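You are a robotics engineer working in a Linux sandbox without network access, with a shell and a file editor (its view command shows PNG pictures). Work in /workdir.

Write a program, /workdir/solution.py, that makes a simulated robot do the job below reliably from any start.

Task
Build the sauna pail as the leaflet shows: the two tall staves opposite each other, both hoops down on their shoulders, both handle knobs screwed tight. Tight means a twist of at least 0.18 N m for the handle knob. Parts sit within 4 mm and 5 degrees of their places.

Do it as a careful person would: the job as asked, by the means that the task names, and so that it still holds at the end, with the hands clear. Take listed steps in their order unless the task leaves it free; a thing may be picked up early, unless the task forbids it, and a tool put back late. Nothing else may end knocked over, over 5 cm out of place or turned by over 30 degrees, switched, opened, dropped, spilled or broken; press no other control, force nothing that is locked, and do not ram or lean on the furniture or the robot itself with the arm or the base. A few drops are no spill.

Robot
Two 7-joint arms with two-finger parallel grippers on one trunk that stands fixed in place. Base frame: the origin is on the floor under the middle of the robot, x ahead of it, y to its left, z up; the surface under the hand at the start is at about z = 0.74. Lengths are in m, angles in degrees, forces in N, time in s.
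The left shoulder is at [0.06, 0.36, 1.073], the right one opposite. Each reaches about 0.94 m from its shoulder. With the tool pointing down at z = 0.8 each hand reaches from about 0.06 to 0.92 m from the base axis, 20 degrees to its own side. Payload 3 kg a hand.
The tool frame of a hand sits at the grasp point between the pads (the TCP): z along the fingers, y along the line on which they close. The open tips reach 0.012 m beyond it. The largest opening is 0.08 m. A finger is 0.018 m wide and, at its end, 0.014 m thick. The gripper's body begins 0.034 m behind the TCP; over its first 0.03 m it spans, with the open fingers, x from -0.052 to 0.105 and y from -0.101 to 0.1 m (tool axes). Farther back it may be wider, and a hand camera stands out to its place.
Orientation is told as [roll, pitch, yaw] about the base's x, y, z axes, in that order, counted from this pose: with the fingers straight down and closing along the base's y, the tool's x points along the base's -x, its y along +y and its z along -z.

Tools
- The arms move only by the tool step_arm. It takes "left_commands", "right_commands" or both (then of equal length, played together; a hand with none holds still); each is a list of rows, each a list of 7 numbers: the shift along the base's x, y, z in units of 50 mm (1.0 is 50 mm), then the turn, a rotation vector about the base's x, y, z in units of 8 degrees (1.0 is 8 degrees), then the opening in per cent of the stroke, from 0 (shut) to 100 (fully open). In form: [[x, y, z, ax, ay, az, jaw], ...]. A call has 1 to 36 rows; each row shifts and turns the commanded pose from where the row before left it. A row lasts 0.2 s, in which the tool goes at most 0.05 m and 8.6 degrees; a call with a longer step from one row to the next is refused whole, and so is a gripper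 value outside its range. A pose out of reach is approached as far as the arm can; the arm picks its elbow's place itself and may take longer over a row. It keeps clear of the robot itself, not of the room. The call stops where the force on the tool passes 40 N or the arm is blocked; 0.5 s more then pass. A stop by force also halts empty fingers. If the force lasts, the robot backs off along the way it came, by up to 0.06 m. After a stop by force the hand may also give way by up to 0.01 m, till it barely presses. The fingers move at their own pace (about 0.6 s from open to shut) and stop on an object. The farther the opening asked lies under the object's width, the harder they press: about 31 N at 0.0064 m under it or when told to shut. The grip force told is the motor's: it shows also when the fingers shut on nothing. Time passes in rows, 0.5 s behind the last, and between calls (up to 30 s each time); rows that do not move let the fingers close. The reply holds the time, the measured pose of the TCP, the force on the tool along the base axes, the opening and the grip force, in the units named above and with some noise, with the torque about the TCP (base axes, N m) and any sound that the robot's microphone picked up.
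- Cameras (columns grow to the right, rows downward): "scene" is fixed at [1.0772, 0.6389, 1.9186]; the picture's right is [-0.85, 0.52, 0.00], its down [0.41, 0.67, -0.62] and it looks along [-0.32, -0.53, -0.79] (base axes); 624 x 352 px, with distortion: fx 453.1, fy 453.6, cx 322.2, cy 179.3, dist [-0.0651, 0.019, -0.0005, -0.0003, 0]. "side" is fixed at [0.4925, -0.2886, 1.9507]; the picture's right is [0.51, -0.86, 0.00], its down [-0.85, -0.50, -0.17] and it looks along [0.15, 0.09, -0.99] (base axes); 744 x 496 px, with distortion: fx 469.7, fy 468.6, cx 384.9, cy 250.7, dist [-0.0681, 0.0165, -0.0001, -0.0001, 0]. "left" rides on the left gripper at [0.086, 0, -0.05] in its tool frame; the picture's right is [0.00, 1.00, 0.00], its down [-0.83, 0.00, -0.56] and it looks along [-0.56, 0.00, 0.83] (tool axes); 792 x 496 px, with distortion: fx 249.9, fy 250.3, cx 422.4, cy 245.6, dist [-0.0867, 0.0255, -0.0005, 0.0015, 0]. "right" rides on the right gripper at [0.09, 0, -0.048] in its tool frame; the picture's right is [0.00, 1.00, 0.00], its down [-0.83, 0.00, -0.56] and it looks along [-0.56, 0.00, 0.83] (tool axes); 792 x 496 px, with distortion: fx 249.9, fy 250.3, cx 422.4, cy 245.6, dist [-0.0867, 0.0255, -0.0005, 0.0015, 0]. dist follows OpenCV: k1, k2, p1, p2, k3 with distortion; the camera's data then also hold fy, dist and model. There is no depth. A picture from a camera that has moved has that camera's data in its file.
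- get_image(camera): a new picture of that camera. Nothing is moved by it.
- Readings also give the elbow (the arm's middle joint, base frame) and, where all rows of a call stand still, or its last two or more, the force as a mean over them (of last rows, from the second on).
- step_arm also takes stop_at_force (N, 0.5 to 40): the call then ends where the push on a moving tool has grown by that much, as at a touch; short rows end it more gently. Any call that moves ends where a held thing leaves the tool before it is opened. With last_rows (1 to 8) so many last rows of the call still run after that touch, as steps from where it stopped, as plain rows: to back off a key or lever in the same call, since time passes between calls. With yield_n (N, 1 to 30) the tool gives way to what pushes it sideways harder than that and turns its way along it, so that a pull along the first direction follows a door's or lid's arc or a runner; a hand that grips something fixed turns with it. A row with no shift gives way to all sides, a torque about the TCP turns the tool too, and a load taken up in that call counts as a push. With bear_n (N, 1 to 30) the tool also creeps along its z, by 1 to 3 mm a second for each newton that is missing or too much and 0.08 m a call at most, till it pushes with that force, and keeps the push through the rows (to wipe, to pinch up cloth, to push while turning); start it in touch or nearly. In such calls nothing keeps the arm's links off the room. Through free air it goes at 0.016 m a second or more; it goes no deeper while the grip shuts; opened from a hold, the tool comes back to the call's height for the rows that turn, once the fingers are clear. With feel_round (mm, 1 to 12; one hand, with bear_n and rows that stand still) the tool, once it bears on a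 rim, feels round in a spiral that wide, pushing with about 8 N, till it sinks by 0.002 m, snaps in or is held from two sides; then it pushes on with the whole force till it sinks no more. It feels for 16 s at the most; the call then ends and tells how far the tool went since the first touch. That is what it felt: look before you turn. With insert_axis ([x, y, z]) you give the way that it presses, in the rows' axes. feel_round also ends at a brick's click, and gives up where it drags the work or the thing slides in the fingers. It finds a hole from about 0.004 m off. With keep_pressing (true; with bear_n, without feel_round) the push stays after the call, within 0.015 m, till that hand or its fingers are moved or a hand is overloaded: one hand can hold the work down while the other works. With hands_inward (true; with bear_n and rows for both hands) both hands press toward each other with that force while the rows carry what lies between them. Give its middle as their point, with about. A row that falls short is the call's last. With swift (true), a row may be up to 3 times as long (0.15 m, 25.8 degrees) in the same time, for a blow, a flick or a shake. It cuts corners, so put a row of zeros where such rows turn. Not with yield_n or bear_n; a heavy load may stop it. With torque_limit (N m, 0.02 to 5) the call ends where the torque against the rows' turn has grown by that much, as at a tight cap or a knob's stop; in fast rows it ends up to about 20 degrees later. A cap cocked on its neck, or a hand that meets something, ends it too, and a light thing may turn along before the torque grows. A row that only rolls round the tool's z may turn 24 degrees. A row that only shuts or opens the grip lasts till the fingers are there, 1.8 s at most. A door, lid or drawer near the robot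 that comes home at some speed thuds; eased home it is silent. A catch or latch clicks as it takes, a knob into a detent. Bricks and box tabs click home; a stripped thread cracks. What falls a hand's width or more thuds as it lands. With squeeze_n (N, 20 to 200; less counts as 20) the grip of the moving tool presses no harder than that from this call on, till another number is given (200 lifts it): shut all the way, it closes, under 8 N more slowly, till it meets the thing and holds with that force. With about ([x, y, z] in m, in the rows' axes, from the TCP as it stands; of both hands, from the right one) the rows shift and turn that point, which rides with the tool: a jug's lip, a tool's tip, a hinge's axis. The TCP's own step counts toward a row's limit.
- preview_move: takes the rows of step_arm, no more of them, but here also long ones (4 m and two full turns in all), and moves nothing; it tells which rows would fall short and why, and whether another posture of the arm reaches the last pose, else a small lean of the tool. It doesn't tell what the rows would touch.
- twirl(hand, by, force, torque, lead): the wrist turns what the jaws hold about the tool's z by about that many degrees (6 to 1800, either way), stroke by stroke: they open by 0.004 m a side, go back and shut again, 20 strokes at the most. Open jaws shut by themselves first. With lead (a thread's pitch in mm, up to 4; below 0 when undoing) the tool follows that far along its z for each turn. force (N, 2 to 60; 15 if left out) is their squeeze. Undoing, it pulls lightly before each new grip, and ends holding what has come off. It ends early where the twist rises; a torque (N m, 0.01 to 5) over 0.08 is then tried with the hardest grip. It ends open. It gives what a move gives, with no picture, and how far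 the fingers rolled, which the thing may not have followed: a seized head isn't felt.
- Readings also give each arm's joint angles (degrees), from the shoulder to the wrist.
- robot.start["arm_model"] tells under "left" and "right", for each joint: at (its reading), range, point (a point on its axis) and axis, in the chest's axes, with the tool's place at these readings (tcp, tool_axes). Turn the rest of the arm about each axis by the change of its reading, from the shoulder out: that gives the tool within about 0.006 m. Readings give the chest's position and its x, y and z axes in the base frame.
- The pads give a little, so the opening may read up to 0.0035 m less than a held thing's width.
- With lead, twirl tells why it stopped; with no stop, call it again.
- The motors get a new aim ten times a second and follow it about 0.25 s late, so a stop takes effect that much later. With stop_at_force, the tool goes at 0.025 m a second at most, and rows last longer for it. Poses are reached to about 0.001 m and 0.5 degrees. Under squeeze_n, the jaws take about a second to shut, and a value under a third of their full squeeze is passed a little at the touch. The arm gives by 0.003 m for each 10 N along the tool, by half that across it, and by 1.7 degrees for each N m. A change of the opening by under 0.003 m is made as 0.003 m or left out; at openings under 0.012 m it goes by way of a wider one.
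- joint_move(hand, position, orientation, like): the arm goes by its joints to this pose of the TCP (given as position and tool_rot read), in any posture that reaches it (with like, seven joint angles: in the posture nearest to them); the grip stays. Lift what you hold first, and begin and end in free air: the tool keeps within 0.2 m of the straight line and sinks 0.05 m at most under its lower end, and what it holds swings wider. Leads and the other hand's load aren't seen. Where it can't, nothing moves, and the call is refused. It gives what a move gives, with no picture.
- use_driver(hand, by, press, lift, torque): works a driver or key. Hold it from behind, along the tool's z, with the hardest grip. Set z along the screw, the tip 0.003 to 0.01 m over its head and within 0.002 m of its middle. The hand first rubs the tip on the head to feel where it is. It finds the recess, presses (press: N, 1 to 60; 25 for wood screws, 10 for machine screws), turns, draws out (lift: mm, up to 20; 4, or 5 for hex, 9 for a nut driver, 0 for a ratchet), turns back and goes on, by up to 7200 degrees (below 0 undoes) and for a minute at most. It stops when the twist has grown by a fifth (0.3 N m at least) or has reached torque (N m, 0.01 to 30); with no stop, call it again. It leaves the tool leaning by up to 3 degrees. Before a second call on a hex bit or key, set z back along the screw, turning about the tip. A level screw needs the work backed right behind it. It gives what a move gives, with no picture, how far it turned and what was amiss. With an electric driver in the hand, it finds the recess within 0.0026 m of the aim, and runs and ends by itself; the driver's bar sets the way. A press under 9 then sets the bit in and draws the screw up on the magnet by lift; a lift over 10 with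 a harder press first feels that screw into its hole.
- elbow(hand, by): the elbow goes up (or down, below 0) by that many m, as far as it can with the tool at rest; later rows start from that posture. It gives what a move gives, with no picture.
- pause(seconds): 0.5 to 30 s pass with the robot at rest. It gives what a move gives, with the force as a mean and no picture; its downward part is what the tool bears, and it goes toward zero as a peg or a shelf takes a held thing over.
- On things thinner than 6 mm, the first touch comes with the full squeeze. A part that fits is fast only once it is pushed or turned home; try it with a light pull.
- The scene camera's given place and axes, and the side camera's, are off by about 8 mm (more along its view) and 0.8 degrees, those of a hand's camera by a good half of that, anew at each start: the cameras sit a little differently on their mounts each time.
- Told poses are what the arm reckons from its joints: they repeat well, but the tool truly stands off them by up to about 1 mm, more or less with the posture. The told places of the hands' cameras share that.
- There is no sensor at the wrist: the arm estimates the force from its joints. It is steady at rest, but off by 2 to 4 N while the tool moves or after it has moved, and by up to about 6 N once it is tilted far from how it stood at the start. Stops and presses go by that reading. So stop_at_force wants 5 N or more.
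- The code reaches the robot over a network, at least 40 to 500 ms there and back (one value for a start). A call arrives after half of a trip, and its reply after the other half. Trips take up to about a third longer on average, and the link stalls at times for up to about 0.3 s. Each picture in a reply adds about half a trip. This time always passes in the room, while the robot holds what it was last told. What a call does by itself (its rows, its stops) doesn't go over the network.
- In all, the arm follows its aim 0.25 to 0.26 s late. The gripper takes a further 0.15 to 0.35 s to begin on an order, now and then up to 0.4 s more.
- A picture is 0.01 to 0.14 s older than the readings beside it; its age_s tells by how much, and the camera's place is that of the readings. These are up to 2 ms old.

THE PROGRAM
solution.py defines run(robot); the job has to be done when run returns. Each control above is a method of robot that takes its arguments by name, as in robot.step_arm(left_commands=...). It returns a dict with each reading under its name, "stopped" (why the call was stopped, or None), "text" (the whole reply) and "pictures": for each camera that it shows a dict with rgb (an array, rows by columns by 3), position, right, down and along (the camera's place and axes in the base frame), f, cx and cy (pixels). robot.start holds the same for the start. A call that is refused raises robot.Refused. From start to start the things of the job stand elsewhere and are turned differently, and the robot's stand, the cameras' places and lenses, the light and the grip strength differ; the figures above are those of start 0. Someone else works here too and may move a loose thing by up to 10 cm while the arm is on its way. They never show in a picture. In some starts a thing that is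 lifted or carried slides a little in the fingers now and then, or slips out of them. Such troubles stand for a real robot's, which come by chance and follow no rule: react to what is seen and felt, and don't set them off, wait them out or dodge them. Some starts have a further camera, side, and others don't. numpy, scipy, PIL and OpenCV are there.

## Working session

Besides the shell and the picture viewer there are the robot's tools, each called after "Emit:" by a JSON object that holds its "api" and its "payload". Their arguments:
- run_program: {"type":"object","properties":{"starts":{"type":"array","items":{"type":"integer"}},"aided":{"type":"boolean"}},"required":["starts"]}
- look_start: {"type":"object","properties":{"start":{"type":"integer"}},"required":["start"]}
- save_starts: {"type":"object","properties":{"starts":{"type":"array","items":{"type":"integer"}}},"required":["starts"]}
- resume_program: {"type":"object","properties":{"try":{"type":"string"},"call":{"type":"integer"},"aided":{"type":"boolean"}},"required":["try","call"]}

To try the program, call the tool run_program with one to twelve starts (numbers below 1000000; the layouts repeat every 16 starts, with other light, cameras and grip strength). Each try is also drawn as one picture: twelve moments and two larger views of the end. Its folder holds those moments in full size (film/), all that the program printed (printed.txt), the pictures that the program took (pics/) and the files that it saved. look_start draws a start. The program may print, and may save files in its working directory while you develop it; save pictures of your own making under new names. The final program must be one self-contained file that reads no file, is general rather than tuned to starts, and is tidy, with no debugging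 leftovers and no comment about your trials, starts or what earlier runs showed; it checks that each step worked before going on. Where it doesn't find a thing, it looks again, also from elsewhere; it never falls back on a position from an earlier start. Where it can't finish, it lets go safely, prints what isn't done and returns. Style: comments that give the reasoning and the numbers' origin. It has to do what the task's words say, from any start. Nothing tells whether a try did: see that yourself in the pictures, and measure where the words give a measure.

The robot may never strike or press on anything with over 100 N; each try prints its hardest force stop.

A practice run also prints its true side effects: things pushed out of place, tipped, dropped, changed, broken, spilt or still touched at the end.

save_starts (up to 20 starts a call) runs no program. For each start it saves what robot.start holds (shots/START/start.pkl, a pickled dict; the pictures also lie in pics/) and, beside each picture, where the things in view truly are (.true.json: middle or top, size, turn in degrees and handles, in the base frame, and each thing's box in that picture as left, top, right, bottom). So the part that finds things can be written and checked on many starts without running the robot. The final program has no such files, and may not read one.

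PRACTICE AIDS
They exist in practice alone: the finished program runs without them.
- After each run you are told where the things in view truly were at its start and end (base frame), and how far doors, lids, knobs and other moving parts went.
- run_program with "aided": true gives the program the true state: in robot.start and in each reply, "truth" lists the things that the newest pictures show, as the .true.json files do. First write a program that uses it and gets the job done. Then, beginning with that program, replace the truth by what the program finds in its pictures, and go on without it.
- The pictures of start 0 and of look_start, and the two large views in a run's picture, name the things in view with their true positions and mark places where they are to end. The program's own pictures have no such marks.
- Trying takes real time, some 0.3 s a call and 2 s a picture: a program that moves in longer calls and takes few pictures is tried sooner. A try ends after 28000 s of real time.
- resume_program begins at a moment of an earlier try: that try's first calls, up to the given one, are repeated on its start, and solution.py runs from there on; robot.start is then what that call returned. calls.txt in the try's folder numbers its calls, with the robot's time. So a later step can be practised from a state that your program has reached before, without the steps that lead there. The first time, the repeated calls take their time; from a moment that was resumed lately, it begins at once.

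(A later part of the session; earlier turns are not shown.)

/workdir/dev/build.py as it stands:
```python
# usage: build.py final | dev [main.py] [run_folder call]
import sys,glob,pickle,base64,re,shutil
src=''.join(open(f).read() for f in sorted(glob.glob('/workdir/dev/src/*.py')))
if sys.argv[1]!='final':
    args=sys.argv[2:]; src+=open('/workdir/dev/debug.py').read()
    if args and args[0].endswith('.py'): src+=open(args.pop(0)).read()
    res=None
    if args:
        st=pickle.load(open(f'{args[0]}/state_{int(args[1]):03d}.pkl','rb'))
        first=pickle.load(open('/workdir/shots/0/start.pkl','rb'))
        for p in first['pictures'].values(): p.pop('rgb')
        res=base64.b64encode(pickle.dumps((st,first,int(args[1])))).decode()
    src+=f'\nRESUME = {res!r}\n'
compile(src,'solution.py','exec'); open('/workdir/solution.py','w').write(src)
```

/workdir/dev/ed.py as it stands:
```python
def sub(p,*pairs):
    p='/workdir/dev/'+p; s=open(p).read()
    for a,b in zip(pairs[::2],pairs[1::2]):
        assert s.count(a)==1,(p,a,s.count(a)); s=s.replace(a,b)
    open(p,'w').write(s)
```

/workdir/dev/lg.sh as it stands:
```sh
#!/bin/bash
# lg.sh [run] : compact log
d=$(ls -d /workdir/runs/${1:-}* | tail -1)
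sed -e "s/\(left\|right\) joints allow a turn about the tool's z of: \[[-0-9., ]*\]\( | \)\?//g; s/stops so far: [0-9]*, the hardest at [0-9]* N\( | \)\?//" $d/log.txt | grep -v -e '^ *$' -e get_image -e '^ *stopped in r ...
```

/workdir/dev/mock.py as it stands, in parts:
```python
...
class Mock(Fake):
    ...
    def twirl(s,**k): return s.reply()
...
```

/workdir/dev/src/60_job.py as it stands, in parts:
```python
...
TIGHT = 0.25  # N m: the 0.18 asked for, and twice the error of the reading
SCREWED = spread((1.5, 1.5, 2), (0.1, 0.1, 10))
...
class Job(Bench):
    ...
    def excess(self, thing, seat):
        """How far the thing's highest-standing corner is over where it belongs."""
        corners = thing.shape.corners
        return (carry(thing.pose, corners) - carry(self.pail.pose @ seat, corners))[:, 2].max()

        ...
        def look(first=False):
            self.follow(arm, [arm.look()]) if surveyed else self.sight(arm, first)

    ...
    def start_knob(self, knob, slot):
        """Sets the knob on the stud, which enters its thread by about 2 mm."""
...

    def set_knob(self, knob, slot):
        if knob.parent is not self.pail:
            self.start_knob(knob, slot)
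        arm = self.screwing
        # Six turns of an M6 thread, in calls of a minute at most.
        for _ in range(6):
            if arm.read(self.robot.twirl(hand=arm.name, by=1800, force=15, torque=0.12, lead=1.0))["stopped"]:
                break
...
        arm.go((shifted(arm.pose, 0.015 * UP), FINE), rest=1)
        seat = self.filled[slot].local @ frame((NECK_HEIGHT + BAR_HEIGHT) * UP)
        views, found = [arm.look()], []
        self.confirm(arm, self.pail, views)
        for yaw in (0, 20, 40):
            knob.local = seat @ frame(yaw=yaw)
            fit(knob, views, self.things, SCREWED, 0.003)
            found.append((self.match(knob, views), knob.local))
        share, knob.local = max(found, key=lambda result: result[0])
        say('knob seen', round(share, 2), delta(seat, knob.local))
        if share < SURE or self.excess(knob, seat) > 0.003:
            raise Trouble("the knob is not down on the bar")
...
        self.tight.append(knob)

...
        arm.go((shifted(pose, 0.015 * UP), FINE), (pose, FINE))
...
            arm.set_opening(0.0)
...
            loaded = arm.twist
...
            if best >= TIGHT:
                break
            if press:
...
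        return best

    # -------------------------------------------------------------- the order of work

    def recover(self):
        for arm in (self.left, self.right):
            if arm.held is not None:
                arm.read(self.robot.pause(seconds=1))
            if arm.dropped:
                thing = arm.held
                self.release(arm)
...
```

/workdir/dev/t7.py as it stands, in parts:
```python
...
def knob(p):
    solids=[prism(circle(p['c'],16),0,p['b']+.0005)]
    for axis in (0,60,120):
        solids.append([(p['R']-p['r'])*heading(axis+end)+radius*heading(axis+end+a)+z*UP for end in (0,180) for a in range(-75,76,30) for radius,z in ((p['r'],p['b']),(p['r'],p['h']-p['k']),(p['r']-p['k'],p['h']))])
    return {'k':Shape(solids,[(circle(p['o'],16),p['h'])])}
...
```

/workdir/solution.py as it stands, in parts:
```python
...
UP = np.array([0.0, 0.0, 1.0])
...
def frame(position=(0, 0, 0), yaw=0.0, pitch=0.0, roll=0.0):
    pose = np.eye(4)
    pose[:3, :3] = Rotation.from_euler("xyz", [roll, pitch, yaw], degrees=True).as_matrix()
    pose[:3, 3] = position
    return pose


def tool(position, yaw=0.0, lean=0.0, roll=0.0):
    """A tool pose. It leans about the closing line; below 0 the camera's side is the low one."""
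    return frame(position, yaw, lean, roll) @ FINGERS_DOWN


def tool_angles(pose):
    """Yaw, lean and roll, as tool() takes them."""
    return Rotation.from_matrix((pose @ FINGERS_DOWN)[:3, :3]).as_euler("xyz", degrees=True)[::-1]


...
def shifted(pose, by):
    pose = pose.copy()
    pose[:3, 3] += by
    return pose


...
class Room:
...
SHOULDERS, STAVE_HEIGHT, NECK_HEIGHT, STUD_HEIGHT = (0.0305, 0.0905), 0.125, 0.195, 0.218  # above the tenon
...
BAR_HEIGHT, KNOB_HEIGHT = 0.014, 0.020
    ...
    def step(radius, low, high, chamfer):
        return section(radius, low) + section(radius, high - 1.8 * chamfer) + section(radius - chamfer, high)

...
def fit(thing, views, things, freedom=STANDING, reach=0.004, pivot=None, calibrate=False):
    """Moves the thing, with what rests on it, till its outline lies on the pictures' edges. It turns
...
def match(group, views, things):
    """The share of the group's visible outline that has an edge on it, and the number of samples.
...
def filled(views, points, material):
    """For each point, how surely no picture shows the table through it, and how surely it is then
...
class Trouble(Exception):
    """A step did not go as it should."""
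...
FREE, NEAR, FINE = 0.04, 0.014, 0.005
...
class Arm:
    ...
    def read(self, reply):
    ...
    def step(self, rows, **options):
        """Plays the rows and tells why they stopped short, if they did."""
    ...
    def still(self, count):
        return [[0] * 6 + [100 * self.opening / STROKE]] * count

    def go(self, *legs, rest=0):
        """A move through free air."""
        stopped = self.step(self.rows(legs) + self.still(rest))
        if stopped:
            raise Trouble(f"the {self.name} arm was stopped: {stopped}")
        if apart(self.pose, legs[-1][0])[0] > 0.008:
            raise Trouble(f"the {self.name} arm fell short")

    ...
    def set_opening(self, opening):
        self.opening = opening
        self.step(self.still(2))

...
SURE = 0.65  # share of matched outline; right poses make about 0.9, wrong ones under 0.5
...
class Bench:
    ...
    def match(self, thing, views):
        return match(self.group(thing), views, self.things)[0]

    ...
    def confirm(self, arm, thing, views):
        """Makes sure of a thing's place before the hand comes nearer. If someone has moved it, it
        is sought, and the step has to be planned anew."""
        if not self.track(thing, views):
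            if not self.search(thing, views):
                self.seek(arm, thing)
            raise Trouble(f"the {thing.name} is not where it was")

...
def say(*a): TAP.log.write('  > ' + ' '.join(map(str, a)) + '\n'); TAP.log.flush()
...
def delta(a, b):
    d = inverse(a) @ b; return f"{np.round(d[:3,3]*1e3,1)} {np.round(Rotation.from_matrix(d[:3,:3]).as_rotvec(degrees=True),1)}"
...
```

```bash
cd /workdir; dev/lg.sh 028 | grep -e STEP -e EXC -e ound | cut -c1-150
```

```text
 > STEP hand 80.1 w 29.8 29.8 twist 0.05 closing 0.00 knob 3.9 pail 16.6
 > STEP hand 74.0 w 29.5 29.5 twist 0.13 closing 0.01 knob -0.6 pail 16.5
 > STEP hand 67.8 w 29.5 29.3 twist 0.11 closing 0.00 knob -1.3 pail 16.5
 > STEP hand 61.9 w 29.3 28.8 twist 0.00 closing 0.01 knob -0.3 pail 16.5
 > STEP hand 55.9 w 28.8 28.8 twist 0.17 closing 0.00 knob -5.0 pail 16.4
 > STEP hand 50.0 w 28.8 28.8 twist 0.26 closing 0.00 knob -9.7 pail 16.3
 > STEP hand 44.1 w 28.8 28.8 twist 0.34 closing 0.02 knob -15.7 pail 16.1
 > STEP hand 38.0 w 28.8 29.3 twist 0.24 closing 0.02 knob -14.9 pail 16.2
 > STEP hand 31.9 w 30.0 30.0 twist 0.27 closing 0.01 knob -15.3 pail 12.1
 > STEP hand 25.7 w 29.4 29.5 twist 0.15 closing 0.01 knob -15.1 pail 12.1
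 > STEP hand 20.0 w 29.5 29.4 twist 0.09 closing -0.01 knob -15.2 pail 11.8
 > STEP hand 14.1 w 29.3 28.8 twist 0.00 closing -0.01 knob -14.8 pail 11.9
 > STEP hand 7.8 w 29.1 28.8 twist 0.37 closing -0.02 knob -14.7 pail 9.9
 > STEP hand 2.0 w 29.3 29.3 twist 0.21 closing 0.03 knob -15.4 pail 6.0
 > STEP hand -4.1 w 29.0 29.0 twist 0.20 closing 0.06 knob -20.1 pail 6.0
 > STEP hand -10.1 w 29.1 29.3 twist 0.28 closing 0.04 knob -24.8 pail 6.0
 > STEP hand -16.1 w 29.3 29.5 twist 0.25 closing 0.01 knob -25.5 pail 5.7
 > STEP hand -22.2 w 29.5 29.5 twist 0.19 closing 0.01 knob -25.2 pail 5.5
 > STEP hand -27.9 w 29.5 29.3 twist 0.04 closing -0.01 knob -24.4 pail 5.6
 > STEP hand -34.3 w 29.3 28.8 twist 0.07 closing 0.03 knob -25.8 pail 5.7
```

```bash
cd /workdir; cat > /tmp/e.py <<'EOF'
exec(open('dev/ed.py').read())
s=open('dev/src/60_job.py').read()
a=s.index("    def set_knob(self"); b=s.index("    # -------------------------------------------------------------- the order of work")
s=s[:a]+'''    def set_knob(self, knob, slot):
        if knob.parent is not self.pail:
            self.start_knob(knob, slot)
        arm = self.screwing
        # Six turns of an M6 thread, in calls of a minute at most.
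        for _ in range(6):
            if arm.read(self.robot.twirl(hand=arm.name, by=1800, force=15, torque=0.12, lead=1.0))["stopped"]:
                break
        arm.set_opening(0.044)
        arm.go((shifted(arm.pose, 0.015 * UP), FINE), rest=1)
        seat = self.filled[slot].local @ frame((NECK_HEIGHT + BAR_HEIGHT) * UP)
        views, found = [arm.look()], []
        self.confirm(arm, self.pail, views)
        for yaw in (0, 20, 40):
            knob.local = seat @ frame(yaw=yaw)
            fit(knob, views, self.things, SCREWED, 0.003)
            found.append((self.match(knob, views), knob.local))
        share, knob.local = max(found, key=lambda result: result[0])
        say('knob seen', round(share, 2), delta(seat, knob.local))
        if share < SURE or self.excess(knob, seat) > 0.003:
            raise Trouble("the knob is not down on the bar")
        twist = self.tighten(arm, knob)
        say('knob twist', twist)
        self.tight.append(knob)

    def tighten(self, arm, knob):
        """Short strokes, each with a new grip, till one of them takes the full twist. Gives the
        highest twist that the knob has taken."""
        yaw = tool_angles(arm.pose)[0] + arm.sense * (arm.joints[6] - arm.last_joint.mean()) + 45
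        pose, best = tool(knob.position + 0.0155 * UP, yaw), 0.0
        arm.go((shifted(pose, 0.015 * UP), FINE), (pose, FINE))
        for stroke in range(16):
            # If the pail keeps turning along, aiming 3 mm lower presses it on the table.
            press = 0.003 * (stroke >= 8)
            arm.set_opening(0.0)
            arm.step([[0, 0, -press / 2 / 0.05, 0, 0, -3 / 8, 0]] * 2 + arm.still(1))
            # The reading's error changes by 0.1 N m as the arm moves, but not as the fingers let go.
            loaded = arm.twist
            arm.set_opening(0.044)
            best = max(best, loaded - arm.twist)
            say('stroke', round(loaded - arm.twist, 2))
            if best >= TIGHT:
                break
            if press:
                arm.go((shifted(arm.pose, press * UP), FINE))
        return best

'''+s[b:]
open('dev/src/60_job.py','w').write(s)
EOF
python /tmp/e.py; python dev/build.py dev; python - <<'EOF'
import ast,sys
src=open('/workdir/solution.py').read()
print(len(src.splitlines()))
EOF
python -m pyflakes solution.py 2>&1 | head
```

```text
1543
python3.13: No module named pyflakes
```

Emit:
{"api": "run_program", "payload": {"starts": [0,1,2,3,5,6,7,8,9,10,11,12], "aided": true}}

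```text
start 0: the program ran to its end; ended at 1141 s after 328 calls; force stops 1, the hardest at 40 N; side effects: none; picture: runs/029_start0/film.png
truly, at the start (base frame, m): pail bottom middle [0.74, -0.18, 0.754], turned -86.0 degrees; tall handle stave middle [0.648, 0.231, 0.866], turned 85.0 degrees; short stave middle [0.557, -0.026, 0.819], turned 85.0 degrees; short stave middle [0.562, 0.026, 0.819], turned 85.0 degrees; short stave middle [0.567, 0.079, 0.819], turned 85.0 degrees; short stave middle [0.572, 0.132, 0.819], turned 85.0 degrees; short stave middle [0.577, 0.185, 0.819], turned 85.0 degrees; tall handle stave middle [0.643, 0.178, 0.866], turned 85.0 degrees; short stave middle [0.582, 0.237, 0.819], turned 85.0 degrees; short stave middle [0.623, -0.033, 0.819], turned 85.0 degrees; short stave middle [0.628, 0.02, 0.819], turned 85.0 degrees; short stave middle [0.633, 0.073, 0.819], turned 85.0 degrees; short stave middle [0.638, 0.126, 0.819], turned 85.0 degrees; wide hoop middle [0.805, 0.055, 0.752], turned -88.0 degrees; narrow hoop middle [0.819, -0.458, 0.747], turned -91.0 degrees; pail liner middle [0.632, -0.595, 0.809], turned -89.0 degrees
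truly, at the end (base frame, m): pail bottom middle [0.738, -0.176, 0.754], turned -90.0 degrees; tall handle stave middle [0.811, -0.135, 0.867], turned -63.0 degrees; short stave middle [0.822, -0.177, 0.82], turned -90.0 degrees; short stave middle [0.653, -0.176, 0.82], turned 90.0 degrees; short stave middle [0.81, -0.219, 0.82], turned -120.0 degrees; short stave middle [0.779, -0.249, 0.82], turned -150.0 degrees; short stave middle [0.696, -0.103, 0.82], turned 30.0 degrees; tall handle stave middle [0.665, -0.218, 0.867], turned 118.0 degrees; short stave middle [0.78, -0.103, 0.82], turned -30.0 degrees; short stave middle [0.738, -0.092, 0.82], turned -1.0 degrees; short stave middle [0.695, -0.249, 0.82], turned 150.0 degrees; short stave middle [0.665, -0.134, 0.82], turned 60.0 degrees; short stave middle [0.737, -0.26, 0.82], turned -180.0 degrees; wide hoop middle [0.738, -0.176, 0.81], turned -60.0 degrees; narrow hoop middle [0.738, -0.176, 0.865], turned -60.0 degrees; pail liner middle [0.737, -0.177, 0.837], turned 34.0 degrees
calls 328 clock 1141.5 cpu 93

start 1: the program ran to its end; ended at 649 s after 249 calls; force stops 0; side effects: none; picture: runs/029_start1/film.png
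truly, at the start (base frame, m): pail bottom middle [0.726, -0.207, 0.754], turned -79.0 degrees; tall handle stave middle [0.619, 0.243, 0.866], turned 93.0 degrees; short stave middle [0.569, -0.026, 0.819], turned 93.0 degrees; short stave middle [0.566, 0.027, 0.819], turned 93.0 degrees; short stave middle [0.562, 0.08, 0.819], turned 93.0 degrees; short stave middle [0.559, 0.133, 0.819], turned 93.0 degrees; short stave middle [0.556, 0.186, 0.819], turned 93.0 degrees; tall handle stave middle [0.622, 0.19, 0.866], turned 93.0 degrees; short stave middle [0.553, 0.239, 0.819], turned 93.0 degrees; short stave middle [0.635, -0.022, 0.819], turned 93.0 degrees; short stave middle [0.631, 0.031, 0.819], turned 93.0 degrees; short stave middle [0.628, 0.084, 0.819], turned 93.0 degrees; short stave middle [0.625, 0.137, 0.819], turned 93.0 degrees; wide hoop middle [0.866, 0.105, 0.752], turned -55.0 degrees; narrow hoop middle [0.81, -0.45, 0.747], turned -90.0 degrees; pail liner middle [0.631, -0.617, 0.809], turned -85.0 degrees
truly, at the end (base frame, m): pail bottom middle [0.727, -0.206, 0.754], turned -80.0 degrees; tall handle stave middle [0.663, -0.261, 0.867], turned 131.0 degrees; short stave middle [0.809, -0.192, 0.82], turned -80.0 degrees; short stave middle [0.699, -0.285, 0.82], turned 160.0 degrees; short stave middle [0.806, -0.235, 0.82], turned -110.0 degrees; short stave middle [0.782, -0.27, 0.82], turned -139.0 degrees; short stave middle [0.672, -0.142, 0.82], turned 40.0 degrees; tall handle stave middle [0.791, -0.152, 0.867], turned -50.0 degrees; short stave middle [0.754, -0.128, 0.82], turned -20.0 degrees; short stave middle [0.644, -0.221, 0.82], turned 101.0 degrees; short stave middle [0.711, -0.124, 0.82], turned 10.0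 degrees; short stave middle [0.647, -0.178, 0.82], turned 70.0 degrees; short stave middle [0.742, -0.289, 0.82], turned -170.0 degrees; wide hoop middle [0.726, -0.208, 0.81], turned -51.0 degrees; narrow hoop middle [0.727, -0.207, 0.865], turned -49.0 degrees; pail liner middle [0.727, -0.207, 0.837], turned 169.0 degrees
EXC Trouble('the knob is out of reach') fetch:1267 < start_knob:1315 < set_knob:1337 < attempt:1404 < build:1424
calls 249 clock 648.6 cpu 79

start 2: the program ran to its end; ended at 174 s after 67 calls; force stops 0; side effects: none; picture: runs/029_start2/film.png
truly, at the start (base frame, m): pail bottom middle [0.735, -0.194, 0.754], turned -89.0 degrees; tall handle stave middle [0.66, 0.214, 0.866], turned 88.0 degrees; short stave middle [0.583, -0.049, 0.819], turned 88.0 degrees; short stave middle [0.586, 0.004, 0.819], turned 88.0 degrees; short stave middle [0.588, 0.057, 0.819], turned 88.0 degrees; short stave middle [0.59, 0.11, 0.819], turned 88.0 degrees; short stave middle [0.592, 0.163, 0.819], turned 88.0 degrees; tall handle stave middle [0.658, 0.161, 0.866], turned 88.0 degrees; short stave middle [0.594, 0.216, 0.819], turned 88.0 degrees; short stave middle [0.649, -0.051, 0.819], turned 88.0 degrees; short stave middle [0.652, 0.002, 0.819], turned 88.0 degrees; short stave middle [0.654, 0.055, 0.819], turned 88.0 degrees; short stave middle [0.656, 0.108, 0.819], turned 88.0 degrees; wide hoop middle [0.809, 0.05, 0.752], turned -88.0 degrees; narrow hoop middle [0.82, -0.444, 0.747], turned -85.0 degrees; pail liner middle [0.616, -0.571, 0.809], turned -93.0 degrees
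truly, at the end (base frame, m): pail bottom middle [0.735, -0.194, 0.754], turned -88.0 degrees; tall handle stave middle [0.807, -0.15, 0.867], turned -59.0 degrees; short stave middle [0.584, -0.049, 0.819], turned 88.0 degrees; short stave middle [0.586, 0.004, 0.819], turned 88.0 degrees; short stave middle [0.588, 0.057, 0.819], turned 88.0 degrees; short stave middle [0.59, 0.11, 0.819], turned 88.0 degrees; short stave middle [0.593, 0.164, 0.819], turned 88.0 degrees; tall handle stave middle [0.663, -0.238, 0.867], turned 121.0 degrees; short stave middle [0.594, 0.216, 0.819], turned 88.0 degrees; short stave middle [0.649, -0.051, 0.819], turned 88.0 degrees; short stave middle [0.696, -0.269, 0.82], turned 151.0 degrees; short stave middle [0.654, 0.055, 0.819], turned 88.0 degrees; short stave middle [0.656, 0.108, 0.819], turned 88.0 degrees; wide hoop middle [0.809, 0.05, 0.752], turned -88.0 degrees; narrow hoop middle [0.82, -0.444, 0.747], turned -85.0 degrees; pail liner middle [0.616, -0.571, 0.809], turned -93.0 degrees
EXC KeyError('stave dropped') recover:1395 < attempt:1406 < build:1414
calls 67 clock 174.3 cpu 32

start 3: the program ran to its end; ended at 300 s after 113 calls; force stops 0; side effects: none; picture: runs/029_start3/film.png
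truly, at the start (base frame, m): pail bottom middle [0.736, -0.2, 0.754], turned -91.0 degrees; tall handle stave middle [0.637, 0.224, 0.866], turned 86.0 degrees; short stave middle [0.554, -0.036, 0.819], turned 86.0 degrees; short stave middle [0.558, 0.017, 0.819], turned 86.0 degrees; short stave middle [0.561, 0.07, 0.819], turned 86.0 degrees; short stave middle [0.564, 0.123, 0.819], turned 86.0 degrees; short stave middle [0.568, 0.175, 0.819], turned 86.0 degrees; tall handle stave middle [0.633, 0.171, 0.866], turned 86.0 degrees; short stave middle [0.571, 0.228, 0.819], turned 86.0 degrees; short stave middle [0.62, -0.04, 0.819], turned 86.0 degrees; short stave middle [0.623, 0.013, 0.819], turned 86.0 degrees; short stave middle [0.627, 0.065, 0.819], turned 86.0 degrees; short stave middle [0.63, 0.118, 0.819], turned 86.0 degrees; wide hoop middle [0.858, 0.074, 0.752], turned -58.0 degrees; narrow hoop middle [0.81, -0.431, 0.747], turned -91.0 degrees; pail liner middle [0.62, -0.566, 0.809], turned -83.0 degrees
truly, at the end (base frame, m): pail bottom middle [0.736, -0.2, 0.754], turned -91.0 degrees; tall handle stave middle [0.809, -0.158, 0.867], turned -60.0 degrees; short stave middle [0.554, -0.036, 0.819], turned 86.0 degrees; short stave middle [0.652, -0.198, 0.82], turned 90.0 degrees; short stave middle [0.664, -0.157, 0.82], turned 59.0 degrees; short stave middle [0.737, -0.115, 0.82], turned -1.0 degrees; short stave middle [0.695, -0.126, 0.82], turned 29.0 degrees; tall handle stave middle [0.663, -0.241, 0.867], turned 120.0 degrees; short stave middle [0.571, 0.228, 0.819], turned 86.0 degrees; short stave middle [0.62, -0.04, 0.819], turned 86.0 degrees; short stave middle [0.779, -0.127, 0.82], turned -31.0 degrees; short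 stave middle [0.627, 0.065, 0.819], turned 86.0 degrees; short stave middle [0.63, 0.118, 0.819], turned 86.0 degrees; wide hoop middle [0.858, 0.074, 0.752], turned -58.0 degrees; narrow hoop middle [0.81, -0.431, 0.747], turned -91.0 degrees; pail liner middle [0.62, -0.566, 0.809], turned -83.0 degrees
EXC KeyError('stave dropped') recover:1395 < attempt:1406 < build:1414
calls 113 clock 299.6 cpu 39

start 5: the program ran to its end; ended at 207 s after 123 calls; force stops 0; side effects: pail ear0 is still touched; picture: runs/029_start5/film.png
truly, at the start (base frame, m): pail bottom middle [0.775, -0.219, 0.754], turned -87.0 degrees; tall handle stave middle [0.659, 0.257, 0.866], turned 84.0 degrees; short stave middle [0.566, 0.001, 0.819], turned 84.0 degrees; short stave middle [0.571, 0.054, 0.819], turned 84.0 degrees; short stave middle [0.577, 0.106, 0.819], turned 84.0 degrees; short stave middle [0.583, 0.159, 0.819], turned 84.0 degrees; short stave middle [0.588, 0.212, 0.819], turned 84.0 degrees; tall handle stave middle [0.654, 0.205, 0.866], turned 84.0 degrees; short stave middle [0.594, 0.264, 0.819], turned 84.0 degrees; short stave middle [0.631, -0.006, 0.819], turned 84.0 degrees; short stave middle [0.637, 0.047, 0.819], turned 84.0 degrees; short stave middle [0.643, 0.099, 0.819], turned 84.0 degrees; short stave middle [0.648, 0.152, 0.819], turned 84.0 degrees; wide hoop middle [0.853, 0.038, 0.752], turned -92.0 degrees; narrow hoop middle [0.817, -0.462, 0.747], turned -89.0 degrees; pail liner middle [0.634, -0.552, 0.809], turned -92.0 degrees
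truly, at the end (base frame, m): pail bottom middle [0.743, -0.225, 0.754], turned -87.0 degrees; tall handle stave middle [0.828, -0.192, 0.891], turned -43.0 degrees; short stave middle [0.566, 0.001, 0.819], turned 84.0 degrees; short stave middle [0.571, 0.054, 0.819], turned 84.0 degrees; short stave middle [0.577, 0.106, 0.819], turned 84.0 degrees; short stave middle [0.583, 0.159, 0.819], turned 84.0 degrees; short stave middle [0.588, 0.212, 0.819], turned 84.0 degrees; tall handle stave middle [0.672, -0.272, 0.867], turned 123.0 degrees; short stave middle [0.594, 0.264, 0.819], turned 84.0 degrees; short stave middle [0.631, -0.006, 0.819], turned 84.0 degrees; short stave middle [0.637, 0.047, 0.819], turned 84.0 degrees; short stave middle [0.643, 0.099, 0.819], turned 84.0 degrees; short stave middle [0.648, 0.152, 0.819], turned 84.0 degrees; wide hoop middle [0.853, 0.038, 0.752], turned -92.0 degrees; narrow hoop middle [0.817, -0.462, 0.747], turned -89.0 degrees; pail liner middle [0.634, -0.552, 0.809], turned -92.0 degrees
EXC Trouble('the tall stave is caught') lower:1234 < next_stave:1185 < attempt:1404 < build:1414
calls 123 clock 207.0 cpu 33

start 6: the program ran to its end; ended at 1231 s after 335 calls; force stops 0; side effects: none; picture: runs/029_start6/film.png
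truly, at the start (base frame, m): pail bottom middle [0.73, -0.187, 0.754], turned -97.0 degrees; tall handle stave middle [0.638, 0.249, 0.866], turned 94.0 degrees; short stave middle [0.592, -0.02, 0.819], turned 94.0 degrees; short stave middle [0.588, 0.033, 0.819], turned 94.0 degrees; short stave middle [0.584, 0.085, 0.819], turned 94.0 degrees; short stave middle [0.58, 0.138, 0.819], turned 94.0 degrees; short stave middle [0.576, 0.191, 0.819], turned 94.0 degrees; tall handle stave middle [0.642, 0.196, 0.866], turned 94.0 degrees; short stave middle [0.572, 0.244, 0.819], turned 94.0 degrees; short stave middle [0.658, -0.015, 0.819], turned 94.0 degrees; short stave middle [0.654, 0.038, 0.819], turned 94.0 degrees; short stave middle [0.65, 0.091, 0.819], turned 94.0 degrees; short stave middle [0.646, 0.143, 0.819], turned 94.0 degrees; wide hoop middle [0.898, 0.094, 0.752], turned -84.0 degrees; narrow hoop middle [0.81, -0.467, 0.747], turned -90.0 degrees; pail liner middle [0.627, -0.584, 0.809], turned -85.0 degrees
truly, at the end (base frame, m): pail bottom middle [0.73, -0.187, 0.754], turned -98.0 degrees; tall handle stave middle [0.808, -0.156, 0.867], turned -70.0 degrees; short stave middle [0.647, -0.176, 0.82], turned 83.0 degrees; short stave middle [0.782, -0.121, 0.82], turned -38.0 degrees; short stave middle [0.663, -0.136, 0.82], turned 52.0 degrees; short stave middle [0.699, -0.11, 0.82], turned 22.0 degrees; short stave middle [0.742, -0.104, 0.82], turned -8.0 degrees; tall handle stave middle [0.652, -0.219, 0.867], turned 111.0 degrees; short stave middle [0.679, -0.254, 0.82], turned 142.0 degrees; short stave middle [0.814, -0.199, 0.82], turned -98.0 degrees; short stave middle [0.796, -0.239, 0.82], turned -128.0 degrees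; short stave middle [0.762, -0.265, 0.82], turned -158.0 degrees; short stave middle [0.719, -0.271, 0.82], turned 173.0 degrees; wide hoop middle [0.73, -0.188, 0.81], turned -68.0 degrees; narrow hoop middle [0.73, -0.187, 0.865], turned -69.0 degrees; pail liner middle [0.731, -0.187, 0.837], turned 146.0 degrees
calls 335 clock 1230.8 cpu 102

start 7: the program ran to its end; ended at 1248 s after 350 calls; force stops 0; side effects: none; picture: runs/029_start7/film.png
truly, at the start (base frame, m): pail bottom middle [0.775, -0.187, 0.754], turned -76.0 degrees; tall handle stave middle [0.656, 0.252, 0.866], turned 86.0 degrees; short stave middle [0.574, -0.009, 0.819], turned 86.0 degrees; short stave middle [0.577, 0.044, 0.819], turned 86.0 degrees; short stave middle [0.58, 0.097, 0.819], turned 86.0 degrees; short stave middle [0.584, 0.15, 0.819], turned 86.0 degrees; short stave middle [0.587, 0.203, 0.819], turned 86.0 degrees; tall handle stave middle [0.653, 0.199, 0.866], turned 86.0 degrees; short stave middle [0.59, 0.256, 0.819], turned 86.0 degrees; short stave middle [0.64, -0.013, 0.819], turned 86.0 degrees; short stave middle [0.643, 0.04, 0.819], turned 86.0 degrees; short stave middle [0.646, 0.093, 0.819], turned 86.0 degrees; short stave middle [0.65, 0.146, 0.819], turned 86.0 degrees; wide hoop middle [0.853, 0.084, 0.752], turned -106.0 degrees; narrow hoop middle [0.816, -0.454, 0.747], turned -100.0 degrees; pail liner middle [0.613, -0.55, 0.809], turned -86.0 degrees
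truly, at the end (base frame, m): pail bottom middle [0.73, -0.179, 0.754], turned -92.0 degrees; tall handle stave middle [0.646, -0.176, 0.867], turned 86.0 degrees; short stave middle [0.658, -0.134, 0.82], turned 58.0 degrees; short stave middle [0.805, -0.14, 0.82], turned -62.0 degrees; short stave middle [0.69, -0.105, 0.82], turned 28.0 degrees; short stave middle [0.733, -0.095, 0.82], turned -2.0 degrees; short stave middle [0.775, -0.107, 0.82], turned -32.0 degrees; tall handle stave middle [0.814, -0.182, 0.867], turned -94.0 degrees; short stave middle [0.656, -0.219, 0.82], turned 117.0 degrees; short stave middle [0.802, -0.224, 0.82], turned -122.0 degrees; short stave middle [0.77, -0.253, 0.82], turned -152.0 degrees; short stave middle [0.727, -0.263, 0.82], turned 178.0 degrees; short stave middle [0.685, -0.25, 0.82], turned 148.0 degrees; wide hoop middle [0.73, -0.179, 0.81], turned -92.0 degrees; narrow hoop middle [0.73, -0.179, 0.865], turned -91.0 degrees; pail liner middle [0.73, -0.179, 0.837], turned 25.0 degrees
calls 350 clock 1248.0 cpu 86

start 8: the program ran to its end; ended at 674 s after 232 calls; force stops 0; side effects: none; picture: runs/029_start8/film.png
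truly, at the start (base frame, m): pail bottom middle [0.779, -0.203, 0.754], turned -87.0 degrees; tall handle stave middle [0.624, 0.218, 0.866], turned 98.0 degrees; short stave middle [0.595, -0.054, 0.819], turned 98.0 degrees; short stave middle [0.588, -0.001, 0.819], turned 98.0 degrees; short stave middle [0.581, 0.051, 0.819], turned 98.0 degrees; short stave middle [0.573, 0.104, 0.819], turned 98.0 degrees; short stave middle [0.566, 0.156, 0.819], turned 98.0 degrees; tall handle stave middle [0.631, 0.165, 0.866], turned 98.0 degrees; short stave middle [0.559, 0.209, 0.819], turned 98.0 degrees; short stave middle [0.661, -0.044, 0.819], turned 98.0 degrees; short stave middle [0.653, 0.008, 0.819], turned 98.0 degrees; short stave middle [0.646, 0.06, 0.819], turned 98.0 degrees; short stave middle [0.639, 0.113, 0.819], turned 98.0 degrees; wide hoop middle [0.85, 0.07, 0.752], turned -52.0 degrees; narrow hoop middle [0.81, -0.45, 0.747], turned -90.0 degrees; pail liner middle [0.633, -0.607, 0.809], turned -95.0 degrees
truly, at the end (base frame, m): pail bottom middle [0.74, -0.211, 0.754], turned -87.0 degrees; tall handle stave middle [0.811, -0.165, 0.867], turned -57.0 degrees; short stave middle [0.736, -0.127, 0.82], turned 3.0 degrees; short stave middle [0.702, -0.287, 0.82], turned 153.0 degrees; short stave middle [0.744, -0.296, 0.82], turned -177.0 degrees; short stave middle [0.694, -0.141, 0.82], turned 34.0 degrees; short stave middle [0.665, -0.173, 0.82], turned 63.0 degrees; tall handle stave middle [0.67, -0.257, 0.867], turned 123.0 degrees; short stave middle [0.778, -0.136, 0.82], turned -27.0 degrees; short stave middle [0.656, -0.216, 0.82], turned 94.0 degrees; short stave middle [0.825, -0.207, 0.82], turned -86.0 degrees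; short stave middle [0.815, -0.25, 0.82], turned -117.0 degrees; short stave middle [0.786, -0.282, 0.82], turned -147.0 degrees; wide hoop middle [0.74, -0.212, 0.81], turned -57.0 degrees; narrow hoop middle [0.74, -0.212, 0.865], turned -57.0 degrees; pail liner middle [0.74, -0.212, 0.837], turned 127.0 degrees
EXC Trouble('the handle bar is out of reach') fetch:1267 < set_bar:1291 < attempt:1404 < build:1421
calls 232 clock 673.6 cpu 70

start 9: the program ran to its end; ended at 173 s after 68 calls; force stops 0; side effects: none; picture: runs/029_start9/film.png
truly, at the start (base frame, m): pail bottom middle [0.752, -0.202, 0.754], turned -99.0 degrees; tall handle stave middle [0.635, 0.24, 0.866], turned 89.0 degrees; short stave middle [0.563, -0.023, 0.819], turned 89.0 degrees; short stave middle [0.564, 0.03, 0.819], turned 89.0 degrees; short stave middle [0.565, 0.083, 0.819], turned 89.0 degrees; short stave middle [0.567, 0.136, 0.819], turned 89.0 degrees; short stave middle [0.568, 0.189, 0.819], turned 89.0 degrees; tall handle stave middle [0.634, 0.187, 0.866], turned 89.0 degrees; short stave middle [0.569, 0.242, 0.819], turned 89.0 degrees; short stave middle [0.629, -0.024, 0.819], turned 89.0 degrees; short stave middle [0.63, 0.029, 0.819], turned 89.0 degrees; short stave middle [0.631, 0.081, 0.819], turned 89.0 degrees; short stave middle [0.633, 0.134, 0.819], turned 89.0 degrees; wide hoop middle [0.803, 0.06, 0.752], turned -70.0 degrees; narrow hoop middle [0.81, -0.489, 0.747], turned -86.0 degrees; pail liner middle [0.61, -0.593, 0.809], turned -90.0 degrees
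truly, at the end (base frame, m): pail bottom middle [0.745, -0.276, 0.754], turned -99.0 degrees; tall handle stave middle [0.667, -0.307, 0.867], turned 111.0 degrees; short stave middle [0.563, -0.023, 0.819], turned 89.0 degrees; short stave middle [0.797, -0.211, 0.82], turned -40.0 degrees; short stave middle [0.565, 0.083, 0.819], turned 89.0 degrees; short stave middle [0.567, 0.136, 0.819], turned 89.0 degrees; short stave middle [0.568, 0.189, 0.819], turned 89.0 degrees; tall handle stave middle [0.823, -0.246, 0.867], turned -69.0 degrees; short stave middle [0.569, 0.242, 0.819], turned 89.0 degrees; short stave middle [0.629, -0.024, 0.819], turned 89.0 degrees; short stave middle [0.63, 0.029, 0.819], turned 89.0 degrees; short stave middle [0.631, 0.082, 0.819], turned 88.0 degrees; short stave middle [0.633, 0.134, 0.819], turned 89.0 degrees; wide hoop middle [0.803, 0.06, 0.752], turned -70.0 degrees; narrow hoop middle [0.81, -0.489, 0.747], turned -86.0 degrees; pail liner middle [0.61, -0.593, 0.809], turned -90.0 degrees
EXC KeyError('stave dropped') recover:1395 < attempt:1406 < build:1414
calls 68 clock 172.3 cpu 31

start 10: the program ran to its end; ended at 1401 s after 438 calls; force stops 0; side effects: none; picture: runs/029_start10/film.png
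truly, at the start (base frame, m): pail bottom middle [0.77, -0.212, 0.754], turned -104.0 degrees; tall handle stave middle [0.665, 0.218, 0.866], turned 88.0 degrees; short stave middle [0.59, -0.045, 0.819], turned 88.0 degrees; short stave middle [0.592, 0.008, 0.819], turned 88.0 degrees; short stave middle [0.594, 0.061, 0.819], turned 88.0 degrees; short stave middle [0.595, 0.114, 0.819], turned 88.0 degrees; short stave middle [0.597, 0.167, 0.819], turned 88.0 degrees; tall handle stave middle [0.663, 0.165, 0.866], turned 88.0 degrees; short stave middle [0.599, 0.22, 0.819], turned 88.0 degrees; short stave middle [0.656, -0.047, 0.819], turned 88.0 degrees; short stave middle [0.658, 0.006, 0.819], turned 88.0 degrees; short stave middle [0.66, 0.059, 0.819], turned 88.0 degrees; short stave middle [0.661, 0.112, 0.819], turned 88.0 degrees; wide hoop middle [0.848, 0.083, 0.752], turned -97.0 degrees; narrow hoop middle [0.81, -0.45, 0.747], turned -90.0 degrees; pail liner middle [0.627, -0.596, 0.809], turned -87.0 degrees
truly, at the end (base frame, m): pail bottom middle [0.74, -0.21, 0.754], turned -103.0 degrees; tall handle stave middle [0.82, -0.186, 0.867], turned -75.0 degrees; short stave middle [0.659, -0.191, 0.82], turned 76.0 degrees; short stave middle [0.797, -0.149, 0.82], turned -43.0 degrees; short stave middle [0.679, -0.153, 0.82], turned 46.0 degrees; short stave middle [0.716, -0.13, 0.82], turned 17.0 degrees; short stave middle [0.683, -0.271, 0.82], turned 138.0 degrees; tall handle stave middle [0.66, -0.235, 0.867], turned 105.0 degrees; short stave middle [0.759, -0.129, 0.82], turned -12.0 degrees; short stave middle [0.822, -0.229, 0.82], turned -103.0 degrees; short stave middle [0.802, -0.267, 0.82], turned -134.0 degrees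; short stave middle [0.765, -0.291, 0.82], turned -164.0 degrees; short stave middle [0.721, -0.292, 0.82], turned 167.0 degrees; wide hoop middle [0.741, -0.211, 0.81], turned -72.0 degrees; narrow hoop middle [0.74, -0.21, 0.865], turned 108.0 degrees; pail liner middle [0.741, -0.21, 0.837], turned -105.0 degrees
calls 438 clock 1400.7 cpu 102

start 11: the program ran to its end; ended at 468 s after 169 calls; force stops 0; side effects: pail stave6 is still touched; picture: runs/029_start11/film.png
truly, at the start (base frame, m): pail bottom middle [0.722, -0.186, 0.754], turned -86.0 degrees; tall handle stave middle [0.63, 0.249, 0.866], turned 94.0 degrees; short stave middle [0.582, -0.02, 0.819], turned 94.0 degrees; short stave middle [0.578, 0.033, 0.819], turned 94.0 degrees; short stave middle [0.575, 0.086, 0.819], turned 94.0 degrees; short stave middle [0.571, 0.139, 0.819], turned 94.0 degrees; short stave middle [0.567, 0.192, 0.819], turned 94.0 degrees; tall handle stave middle [0.633, 0.196, 0.866], turned 94.0 degrees; short stave middle [0.564, 0.245, 0.819], turned 94.0 degrees; short stave middle [0.648, -0.015, 0.819], turned 94.0 degrees; short stave middle [0.644, 0.038, 0.819], turned 94.0 degrees; short stave middle [0.641, 0.09, 0.819], turned 94.0 degrees; short stave middle [0.637, 0.143, 0.819], turned 94.0 degrees; wide hoop middle [0.829, 0.077, 0.752], turned -67.0 degrees; narrow hoop middle [0.81, -0.45, 0.747], turned -90.0 degrees; pail liner middle [0.631, -0.581, 0.809], turned -91.0 degrees
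truly, at the end (base frame, m): pail bottom middle [0.722, -0.186, 0.754], turned -86.0 degrees; tall handle stave middle [0.791, -0.139, 0.867], turned -56.0 degrees; short stave middle [0.638, -0.191, 0.82], turned 94.0 degrees; short stave middle [0.759, -0.11, 0.82], turned -27.0 degrees; short stave middle [0.675, -0.116, 0.82], turned 34.0 degrees; short stave middle [0.647, -0.148, 0.82], turned 64.0 degrees; short stave middle [0.685, -0.261, 0.82], turned 153.0 degrees; tall handle stave middle [0.652, -0.232, 0.867], turned 124.0 degrees; short stave middle [0.717, -0.102, 0.82], turned 4.0 degrees; short stave middle [0.696, -0.189, 0.986], turned -180.0 degrees; short stave middle [0.797, -0.223, 0.82], turned -116.0 degrees; short stave middle [0.768, -0.256, 0.82], turned -147.0 degrees; short stave middle [0.728, -0.27, 0.82], turned -177.0 degrees; wide hoop middle [0.829, 0.077, 0.752], turned -67.0 degrees; narrow hoop middle [0.81, -0.45, 0.747], turned -90.0 degrees; pail liner middle [0.631, -0.581, 0.809], turned -91.0 degrees
EXC Trouble('the pail is not where it was') confirm:904 < sight:1196 < look:1216 < lower:1219 < next_stave:1185 < attempt:1404 < build:1414
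calls 169 clock 468.0 cpu 55

start 12: the program ran to its end; ended at 619 s after 224 calls; force stops 0; side effects: none; picture: runs/029_start12/film.png
truly, at the start (base frame, m): pail bottom middle [0.776, -0.189, 0.754], turned -117.0 degrees; tall handle stave middle [0.639, 0.264, 0.866], turned 92.0 degrees; short stave middle [0.583, -0.003, 0.819], turned 92.0 degrees; short stave middle [0.581, 0.05, 0.819], turned 92.0 degrees; short stave middle [0.579, 0.103, 0.819], turned 92.0 degrees; short stave middle [0.577, 0.156, 0.819], turned 92.0 degrees; short stave middle [0.575, 0.209, 0.819], turned 92.0 degrees; tall handle stave middle [0.641, 0.211, 0.866], turned 92.0 degrees; short stave middle [0.573, 0.262, 0.819], turned 92.0 degrees; short stave middle [0.649, -0.001, 0.819], turned 92.0 degrees; short stave middle [0.647, 0.052, 0.819], turned 92.0 degrees; short stave middle [0.645, 0.105, 0.819], turned 92.0 degrees; short stave middle [0.643, 0.158, 0.819], turned 92.0 degrees; wide hoop middle [0.819, 0.128, 0.752], turned -88.0 degrees; narrow hoop middle [0.812, -0.49, 0.747], turned -92.0 degrees; pail liner middle [0.618, -0.604, 0.809], turned -86.0 degrees
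truly, at the end (base frame, m): pail bottom middle [0.736, -0.198, 0.754], turned -117.0 degrees; tall handle stave middle [0.807, -0.152, 0.867], turned -57.0 degrees; short stave middle [0.652, -0.202, 0.82], turned 93.0 degrees; short stave middle [0.775, -0.123, 0.82], turned -28.0 degrees; short stave middle [0.662, -0.159, 0.82], turned 63.0 degrees; short stave middle [0.691, -0.127, 0.82], turned 33.0 degrees; short stave middle [0.733, -0.114, 0.82], turned 3.0 degrees; tall handle stave middle [0.665, -0.243, 0.867], turned 123.0 degrees; short stave middle [0.698, -0.273, 0.82], turned 152.0 degrees; short stave middle [0.821, -0.194, 0.821], turned -87.0 degrees; short stave middle [0.811, -0.236, 0.82], turned -117.0 degrees; short stave middle [0.782, -0.268, 0.82], turned -147.0 degrees; short stave middle [0.74, -0.282, 0.82], turned -177.0 degrees; wide hoop middle [0.736, -0.198, 0.81], turned -58.0 degrees; narrow hoop middle [0.736, -0.197, 0.865], turned -57.0 degrees; pail liner middle [0.736, -0.197, 0.837], turned -22.0 degrees
EXC Trouble('the handle bar is out of reach') fetch:1267 < set_bar:1291 < attempt:1404 < build:1421
calls 224 clock 618.5 cpu 61
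```

```bash
cd /workdir; for s in 0 6 7 10; do stat -c '%w %y' runs/029_start$s/log.txt | cut -c12-19,47-56; done; for s in 2 3 9; do echo "=== $s"; dev/lg.sh 029_start$s | grep -v arrived | tail -22 | cut -c1-240; done
```

```text
01:43:29 02:25:45.
01:44:12 02:31:15.
01:43:50 02:31:59.
01:44:05 02:39:46.
=== 2
 > excess short stave 25.8 of 26 [6.9 -4.1 25.1] [-1.5 -0.6 0.]
#53 t=144.9 right rows=12 touch p=[0.7021, -0.267, 0.8804] r=[0.5, -29.3, 151.3] F=[-3.8, -0.3, 2.9] w=0.0118 g=31.6 stop=row 12: TOUCH
 > follow short stave ok 0.74 n=42 in hand [0.2 1.3 -0.7] [0. 0.3 -0.1]
 > track pail ok 0.98 n=216 moved [0.2 -0.6 0.] [-0. -0. 0.3] -> pail [734.8 -195.5 740.7] yaw 31.6 tilt 0.0
 > excess short stave 0.6 of -3 [0.2 1.1 0.3] [0.5 -0.6 -0.1]
#55 t=147.0 right rows=2 p=[0.7021, -0.267, 0.8805] r=[0.5, -29.3, 151.3] F=[-3.2, -0.4, 2.2] w=0.0357 g=0.1
 > STATE 55 next_stave 
 > PICK right short stave [596.8 161.2 767.9] yaw 177.7 tilt 0.1 [-90. -14. 0.] [0.001 0. 0.111] slot 8
#56 t=157.0 right rows=36 p=[0.5959, 0.1607, 0.9269] r=[0.0, -13.9, 87.8] F=[-3.5, -0.7, 1.7] w=0.0357 g=0.2
#57 t=157.8 right rows=1 p=[0.596, 0.1607, 0.9272] r=[0.0, -13.9, 87.8] F=[-3.5, -0.8, 1.8] w=0.0357 g=0.1
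 > track rack ok 0.93 n=252 moved [0.2 -0.7 0.1] [-0.1 -0.1 0.] -> rack [626.4 81.1 741.1] yaw 177.8 tilt 0.0
#59 t=160.4 right rows=9 p=[0.597, 0.1628, 0.8785] r=[-0.2, -14.3, 87.8] F=[-1.9, -0.6, 1.1] w=0.0357 g=0.1
#60 t=161.9 right rows=2 p=[0.5968, 0.163, 0.879] r=[-0.2, -14.3, 87.8] F=[-2.0, -0.4, 2.0] w=0.0122 g=32.4
#61 t=163.7 right rows=33 p=[0.5966, 0.1625, 0.9279] r=[-0.2, -14.3, 87.8] F=[-2.1, 1.6, 0.1] w=0.0 g=24.9 stop=row 5: the held thing left the tool
 > TROUBLE the short stave has slipped out
#62 t=165.3 pause right rows=0 {'seconds': 1} p=[0.5965, 0.1627, 0.9279] r=[-0.2, -14.3, 87.8] F=[-2.2, 1.6, 0.2] w=0.0 g=25.6
#63 t=166.8 right rows=2 p=[0.5965, 0.1627, 0.928] r=[-0.2, -14.3, 87.8] F=[-2.1, 1.6, 0.2] w=0.0361 g=0.0
 > STATE 63 dropped
#64 t=170.4 right rows=15 p=[0.5979, 0.1627, 1.0395] r=[-0.2, 0.1, 0.1] F=[-1.4, -1.7, 1.0] w=0.0361 g=0.1
#66 t=174.3 right rows=15 p=[0.5971, 0.1639, 1.0394] r=[0.0, 0.1, 89.7] F=[-1.3, 0.0, 0.4] w=0.0361 g=0.0
 > EXC KeyError('stave dropped') recover:1395 < attempt:1406 < build:1414
 > STATE 67 end
=== 3
 > excess short stave 25.2 of 26 [5.5 1.7 24.8] [0.9 0.4 -0.]
#99 t=268.4 right rows=12 touch p=[0.6562, -0.1915, 0.8795] r=[-0.8, -29.7, -90.2] F=[-1.4, -0.6, 6.1] w=0.0116 g=31.8
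 > follow short stave ok 1.00 n=29 in hand [-0.5 0. -0.7] [0.1 -0.1 -0.1]
 > track pail ok 0.88 n=27 moved [-0.4 -0.3 0.1] [-0. -0. 0.1] -> pail [734.6 -200.1 740.9] yaw 29.4 tilt 0.1
 > excess short stave 0.0 of -3 [0.2 -1.6 -0.3] [-0.5 -0.5 -0.]
#101 t=270.5 right rows=2 p=[0.6561, -0.1914, 0.8794] r=[-0.7, -29.7, -90.2] F=[-0.4, -0.6, 0.6] w=0.0356 g=0.0
 > STATE 101 next_stave 
 > PICK right short stave [574. 227.9 767.7] yaw 176.4 tilt 0.1 [-90. -30. 0.] [0.001 0.005 0.111] slot 7
#102 t=278.5 right rows=35 p=[0.5736, 0.2223, 0.9259] r=[-0.2, -29.5, 86.2] F=[2.2, -0.4, 0.9] w=0.0356 g=0.2
#103 t=279.8 elbow right rows=0 {'by': 0.021880391651147857} p=[0.5737, 0.2224, 0.9261] r=[-0.1, -29.5, 86.7] F=[2.2, -0.1, -0.2] w=0.0356 g=0.0
 > track rack ok 0.96 n=117 moved [-0.5 -0.6 -0.2] [-0.2 0. 0.1] -> rack [599.1 94.1 740.7] yaw 176.5 tilt 0.1
#105 t=282.3 right rows=9 p=[0.575, 0.2216, 0.8777] r=[0.0, -30.2, 86.1] F=[3.6, -1.0, 2.5] w=0.0356 g=0.0
#106 t=283.7 right rows=2 p=[0.575, 0.2216, 0.8776] r=[0.0, -30.1, 86.1] F=[3.6, -0.9, 2.4] w=0.0116 g=31.7
#107 t=289.2 right rows=36 p=[0.5745, 0.2213, 0.9491] r=[-0.1, -30.2, 86.1] F=[2.7, -1.2, 0.0] w=0.0 g=25.2 stop=row 7: the held thing left the tool
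 > TROUBLE the short stave has slipped out
#108 t=290.8 pause right rows=0 {'seconds': 1} p=[0.5747, 0.2211, 0.9486] r=[0.0, -30.2, 86.1] F=[2.8, -1.2, 0.1] w=0.0 g=25.3
#109 t=292.2 right rows=2 p=[0.5748, 0.2211, 0.9486] r=[0.0, -30.2, 86.1] F=[2.9, -1.2, 0.1] w=0.0359 g=0.0
 > STATE 109 dropped
#110 t=295.8 right rows=15 p=[0.5425, 0.1896, 1.0398] r=[-0.1, 0.1, -0.2] F=[0.1, -1.3, 0.5] w=0.0359 g=0.1
#112 t=299.6 right rows=15 p=[0.5429, 0.1885, 1.0399] r=[-0.1, -0.1, 90.3] F=[1.5, -0.9, -1.0] w=0.0359 g=0.2
 > EXC KeyError('stave dropped') recover:1395 < attempt:1406 < build:1414
 > STATE 113 end
=== 9
 > excess short stave 25.2 of 26 [7. -0.1 25.1] [0.1 -0.3 -0.1]
#54 t=146.5 right rows=12 touch p=[0.7907, -0.2111, 0.8792] r=[-0.1, -30.2, -38.6] F=[-3.2, -1.1, 4.9] w=0.0118 g=35.8
 > follow short stave ok 0.89 n=37 in hand [0.9 -1.5 0.1] [-0.2 0. -0.2]
 > track pail ok 0.98 n=207 moved [0.1 0. 0.1] [0. 0. -0.] -> pail [745.2 -275.4 740.2] yaw 21.1 tilt 0.1
 > excess short stave 0.5 of -3 [-0.4 -0.7 0.4] [-0.2 0.1 -0.1]
#56 t=148.6 right rows=2 p=[0.7906, -0.211, 0.8792] r=[-0.1, -30.2, -38.6] F=[-2.4, -0.4, 0.0] w=0.0358 g=0.1
 > STATE 56 next_stave 
 > PICK right short stave [636.4 82.6 767.5] yaw 178.6 tilt 0.0 [-90. -14. 0.] [0.001 0. 0.111] slot 2
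#57 t=155.0 right rows=26 p=[0.6352, 0.0827, 0.9246] r=[0.2, -14.1, 88.3] F=[-1.7, -1.0, 0.1] w=0.0358 g=0.1
#58 t=156.2 elbow right rows=0 {'by': 0.022901622260919297} p=[0.6358, 0.0831, 0.9248] r=[0.2, -14.1, 88.2] F=[-1.2, -1.0, -0.2] w=0.0358 g=0.2
 > track rack ok 0.86 n=284 moved [-0.2 0.1 0.1] [-0. 0.1 0.] -> rack [604.2 109.8 740.6] yaw 178.6 tilt 0.0
#60 t=158.9 right rows=9 p=[0.6341, 0.0818, 0.8789] r=[0.2, -14.1, 88.8] F=[2.0, -0.4, 1.3] w=0.0358 g=0.0
#61 t=160.3 right rows=2 p=[0.6342, 0.0818, 0.8789] r=[0.1, -14.1, 88.8] F=[2.3, -0.3, 1.4] w=0.0122 g=36.1
#62 t=161.8 right rows=30 p=[0.634, 0.0808, 0.9314] r=[0.2, -14.1, 88.8] F=[0.2, -1.1, 1.1] w=0.0 g=28.0 stop=row 5: the held thing left the tool
 > TROUBLE the short stave has slipped out
#63 t=163.4 pause right rows=0 {'seconds': 1} p=[0.6343, 0.0808, 0.9315] r=[0.2, -14.1, 88.8] F=[0.0, -0.9, 0.7] w=0.0 g=27.8
#64 t=164.8 right rows=2 p=[0.6343, 0.0808, 0.9315] r=[0.2, -14.1, 88.8] F=[0.0, -0.9, 0.7] w=0.0358 g=0.0
 > STATE 64 dropped
#65 t=168.5 right rows=15 p=[0.6346, 0.0811, 1.0391] r=[-0.1, 0.0, -0.1] F=[-0.2, -2.1, 0.4] w=0.0358 g=0.0
#67 t=172.3 right rows=15 p=[0.6343, 0.0806, 1.0407] r=[-0.1, 0.2, 90.2] F=[-0.2, -0.1, 2.7] w=0.0358 g=0.1
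 > EXC KeyError('stave dropped') recover:1395 < attempt:1406 < build:1414
 > STATE 68 end
```

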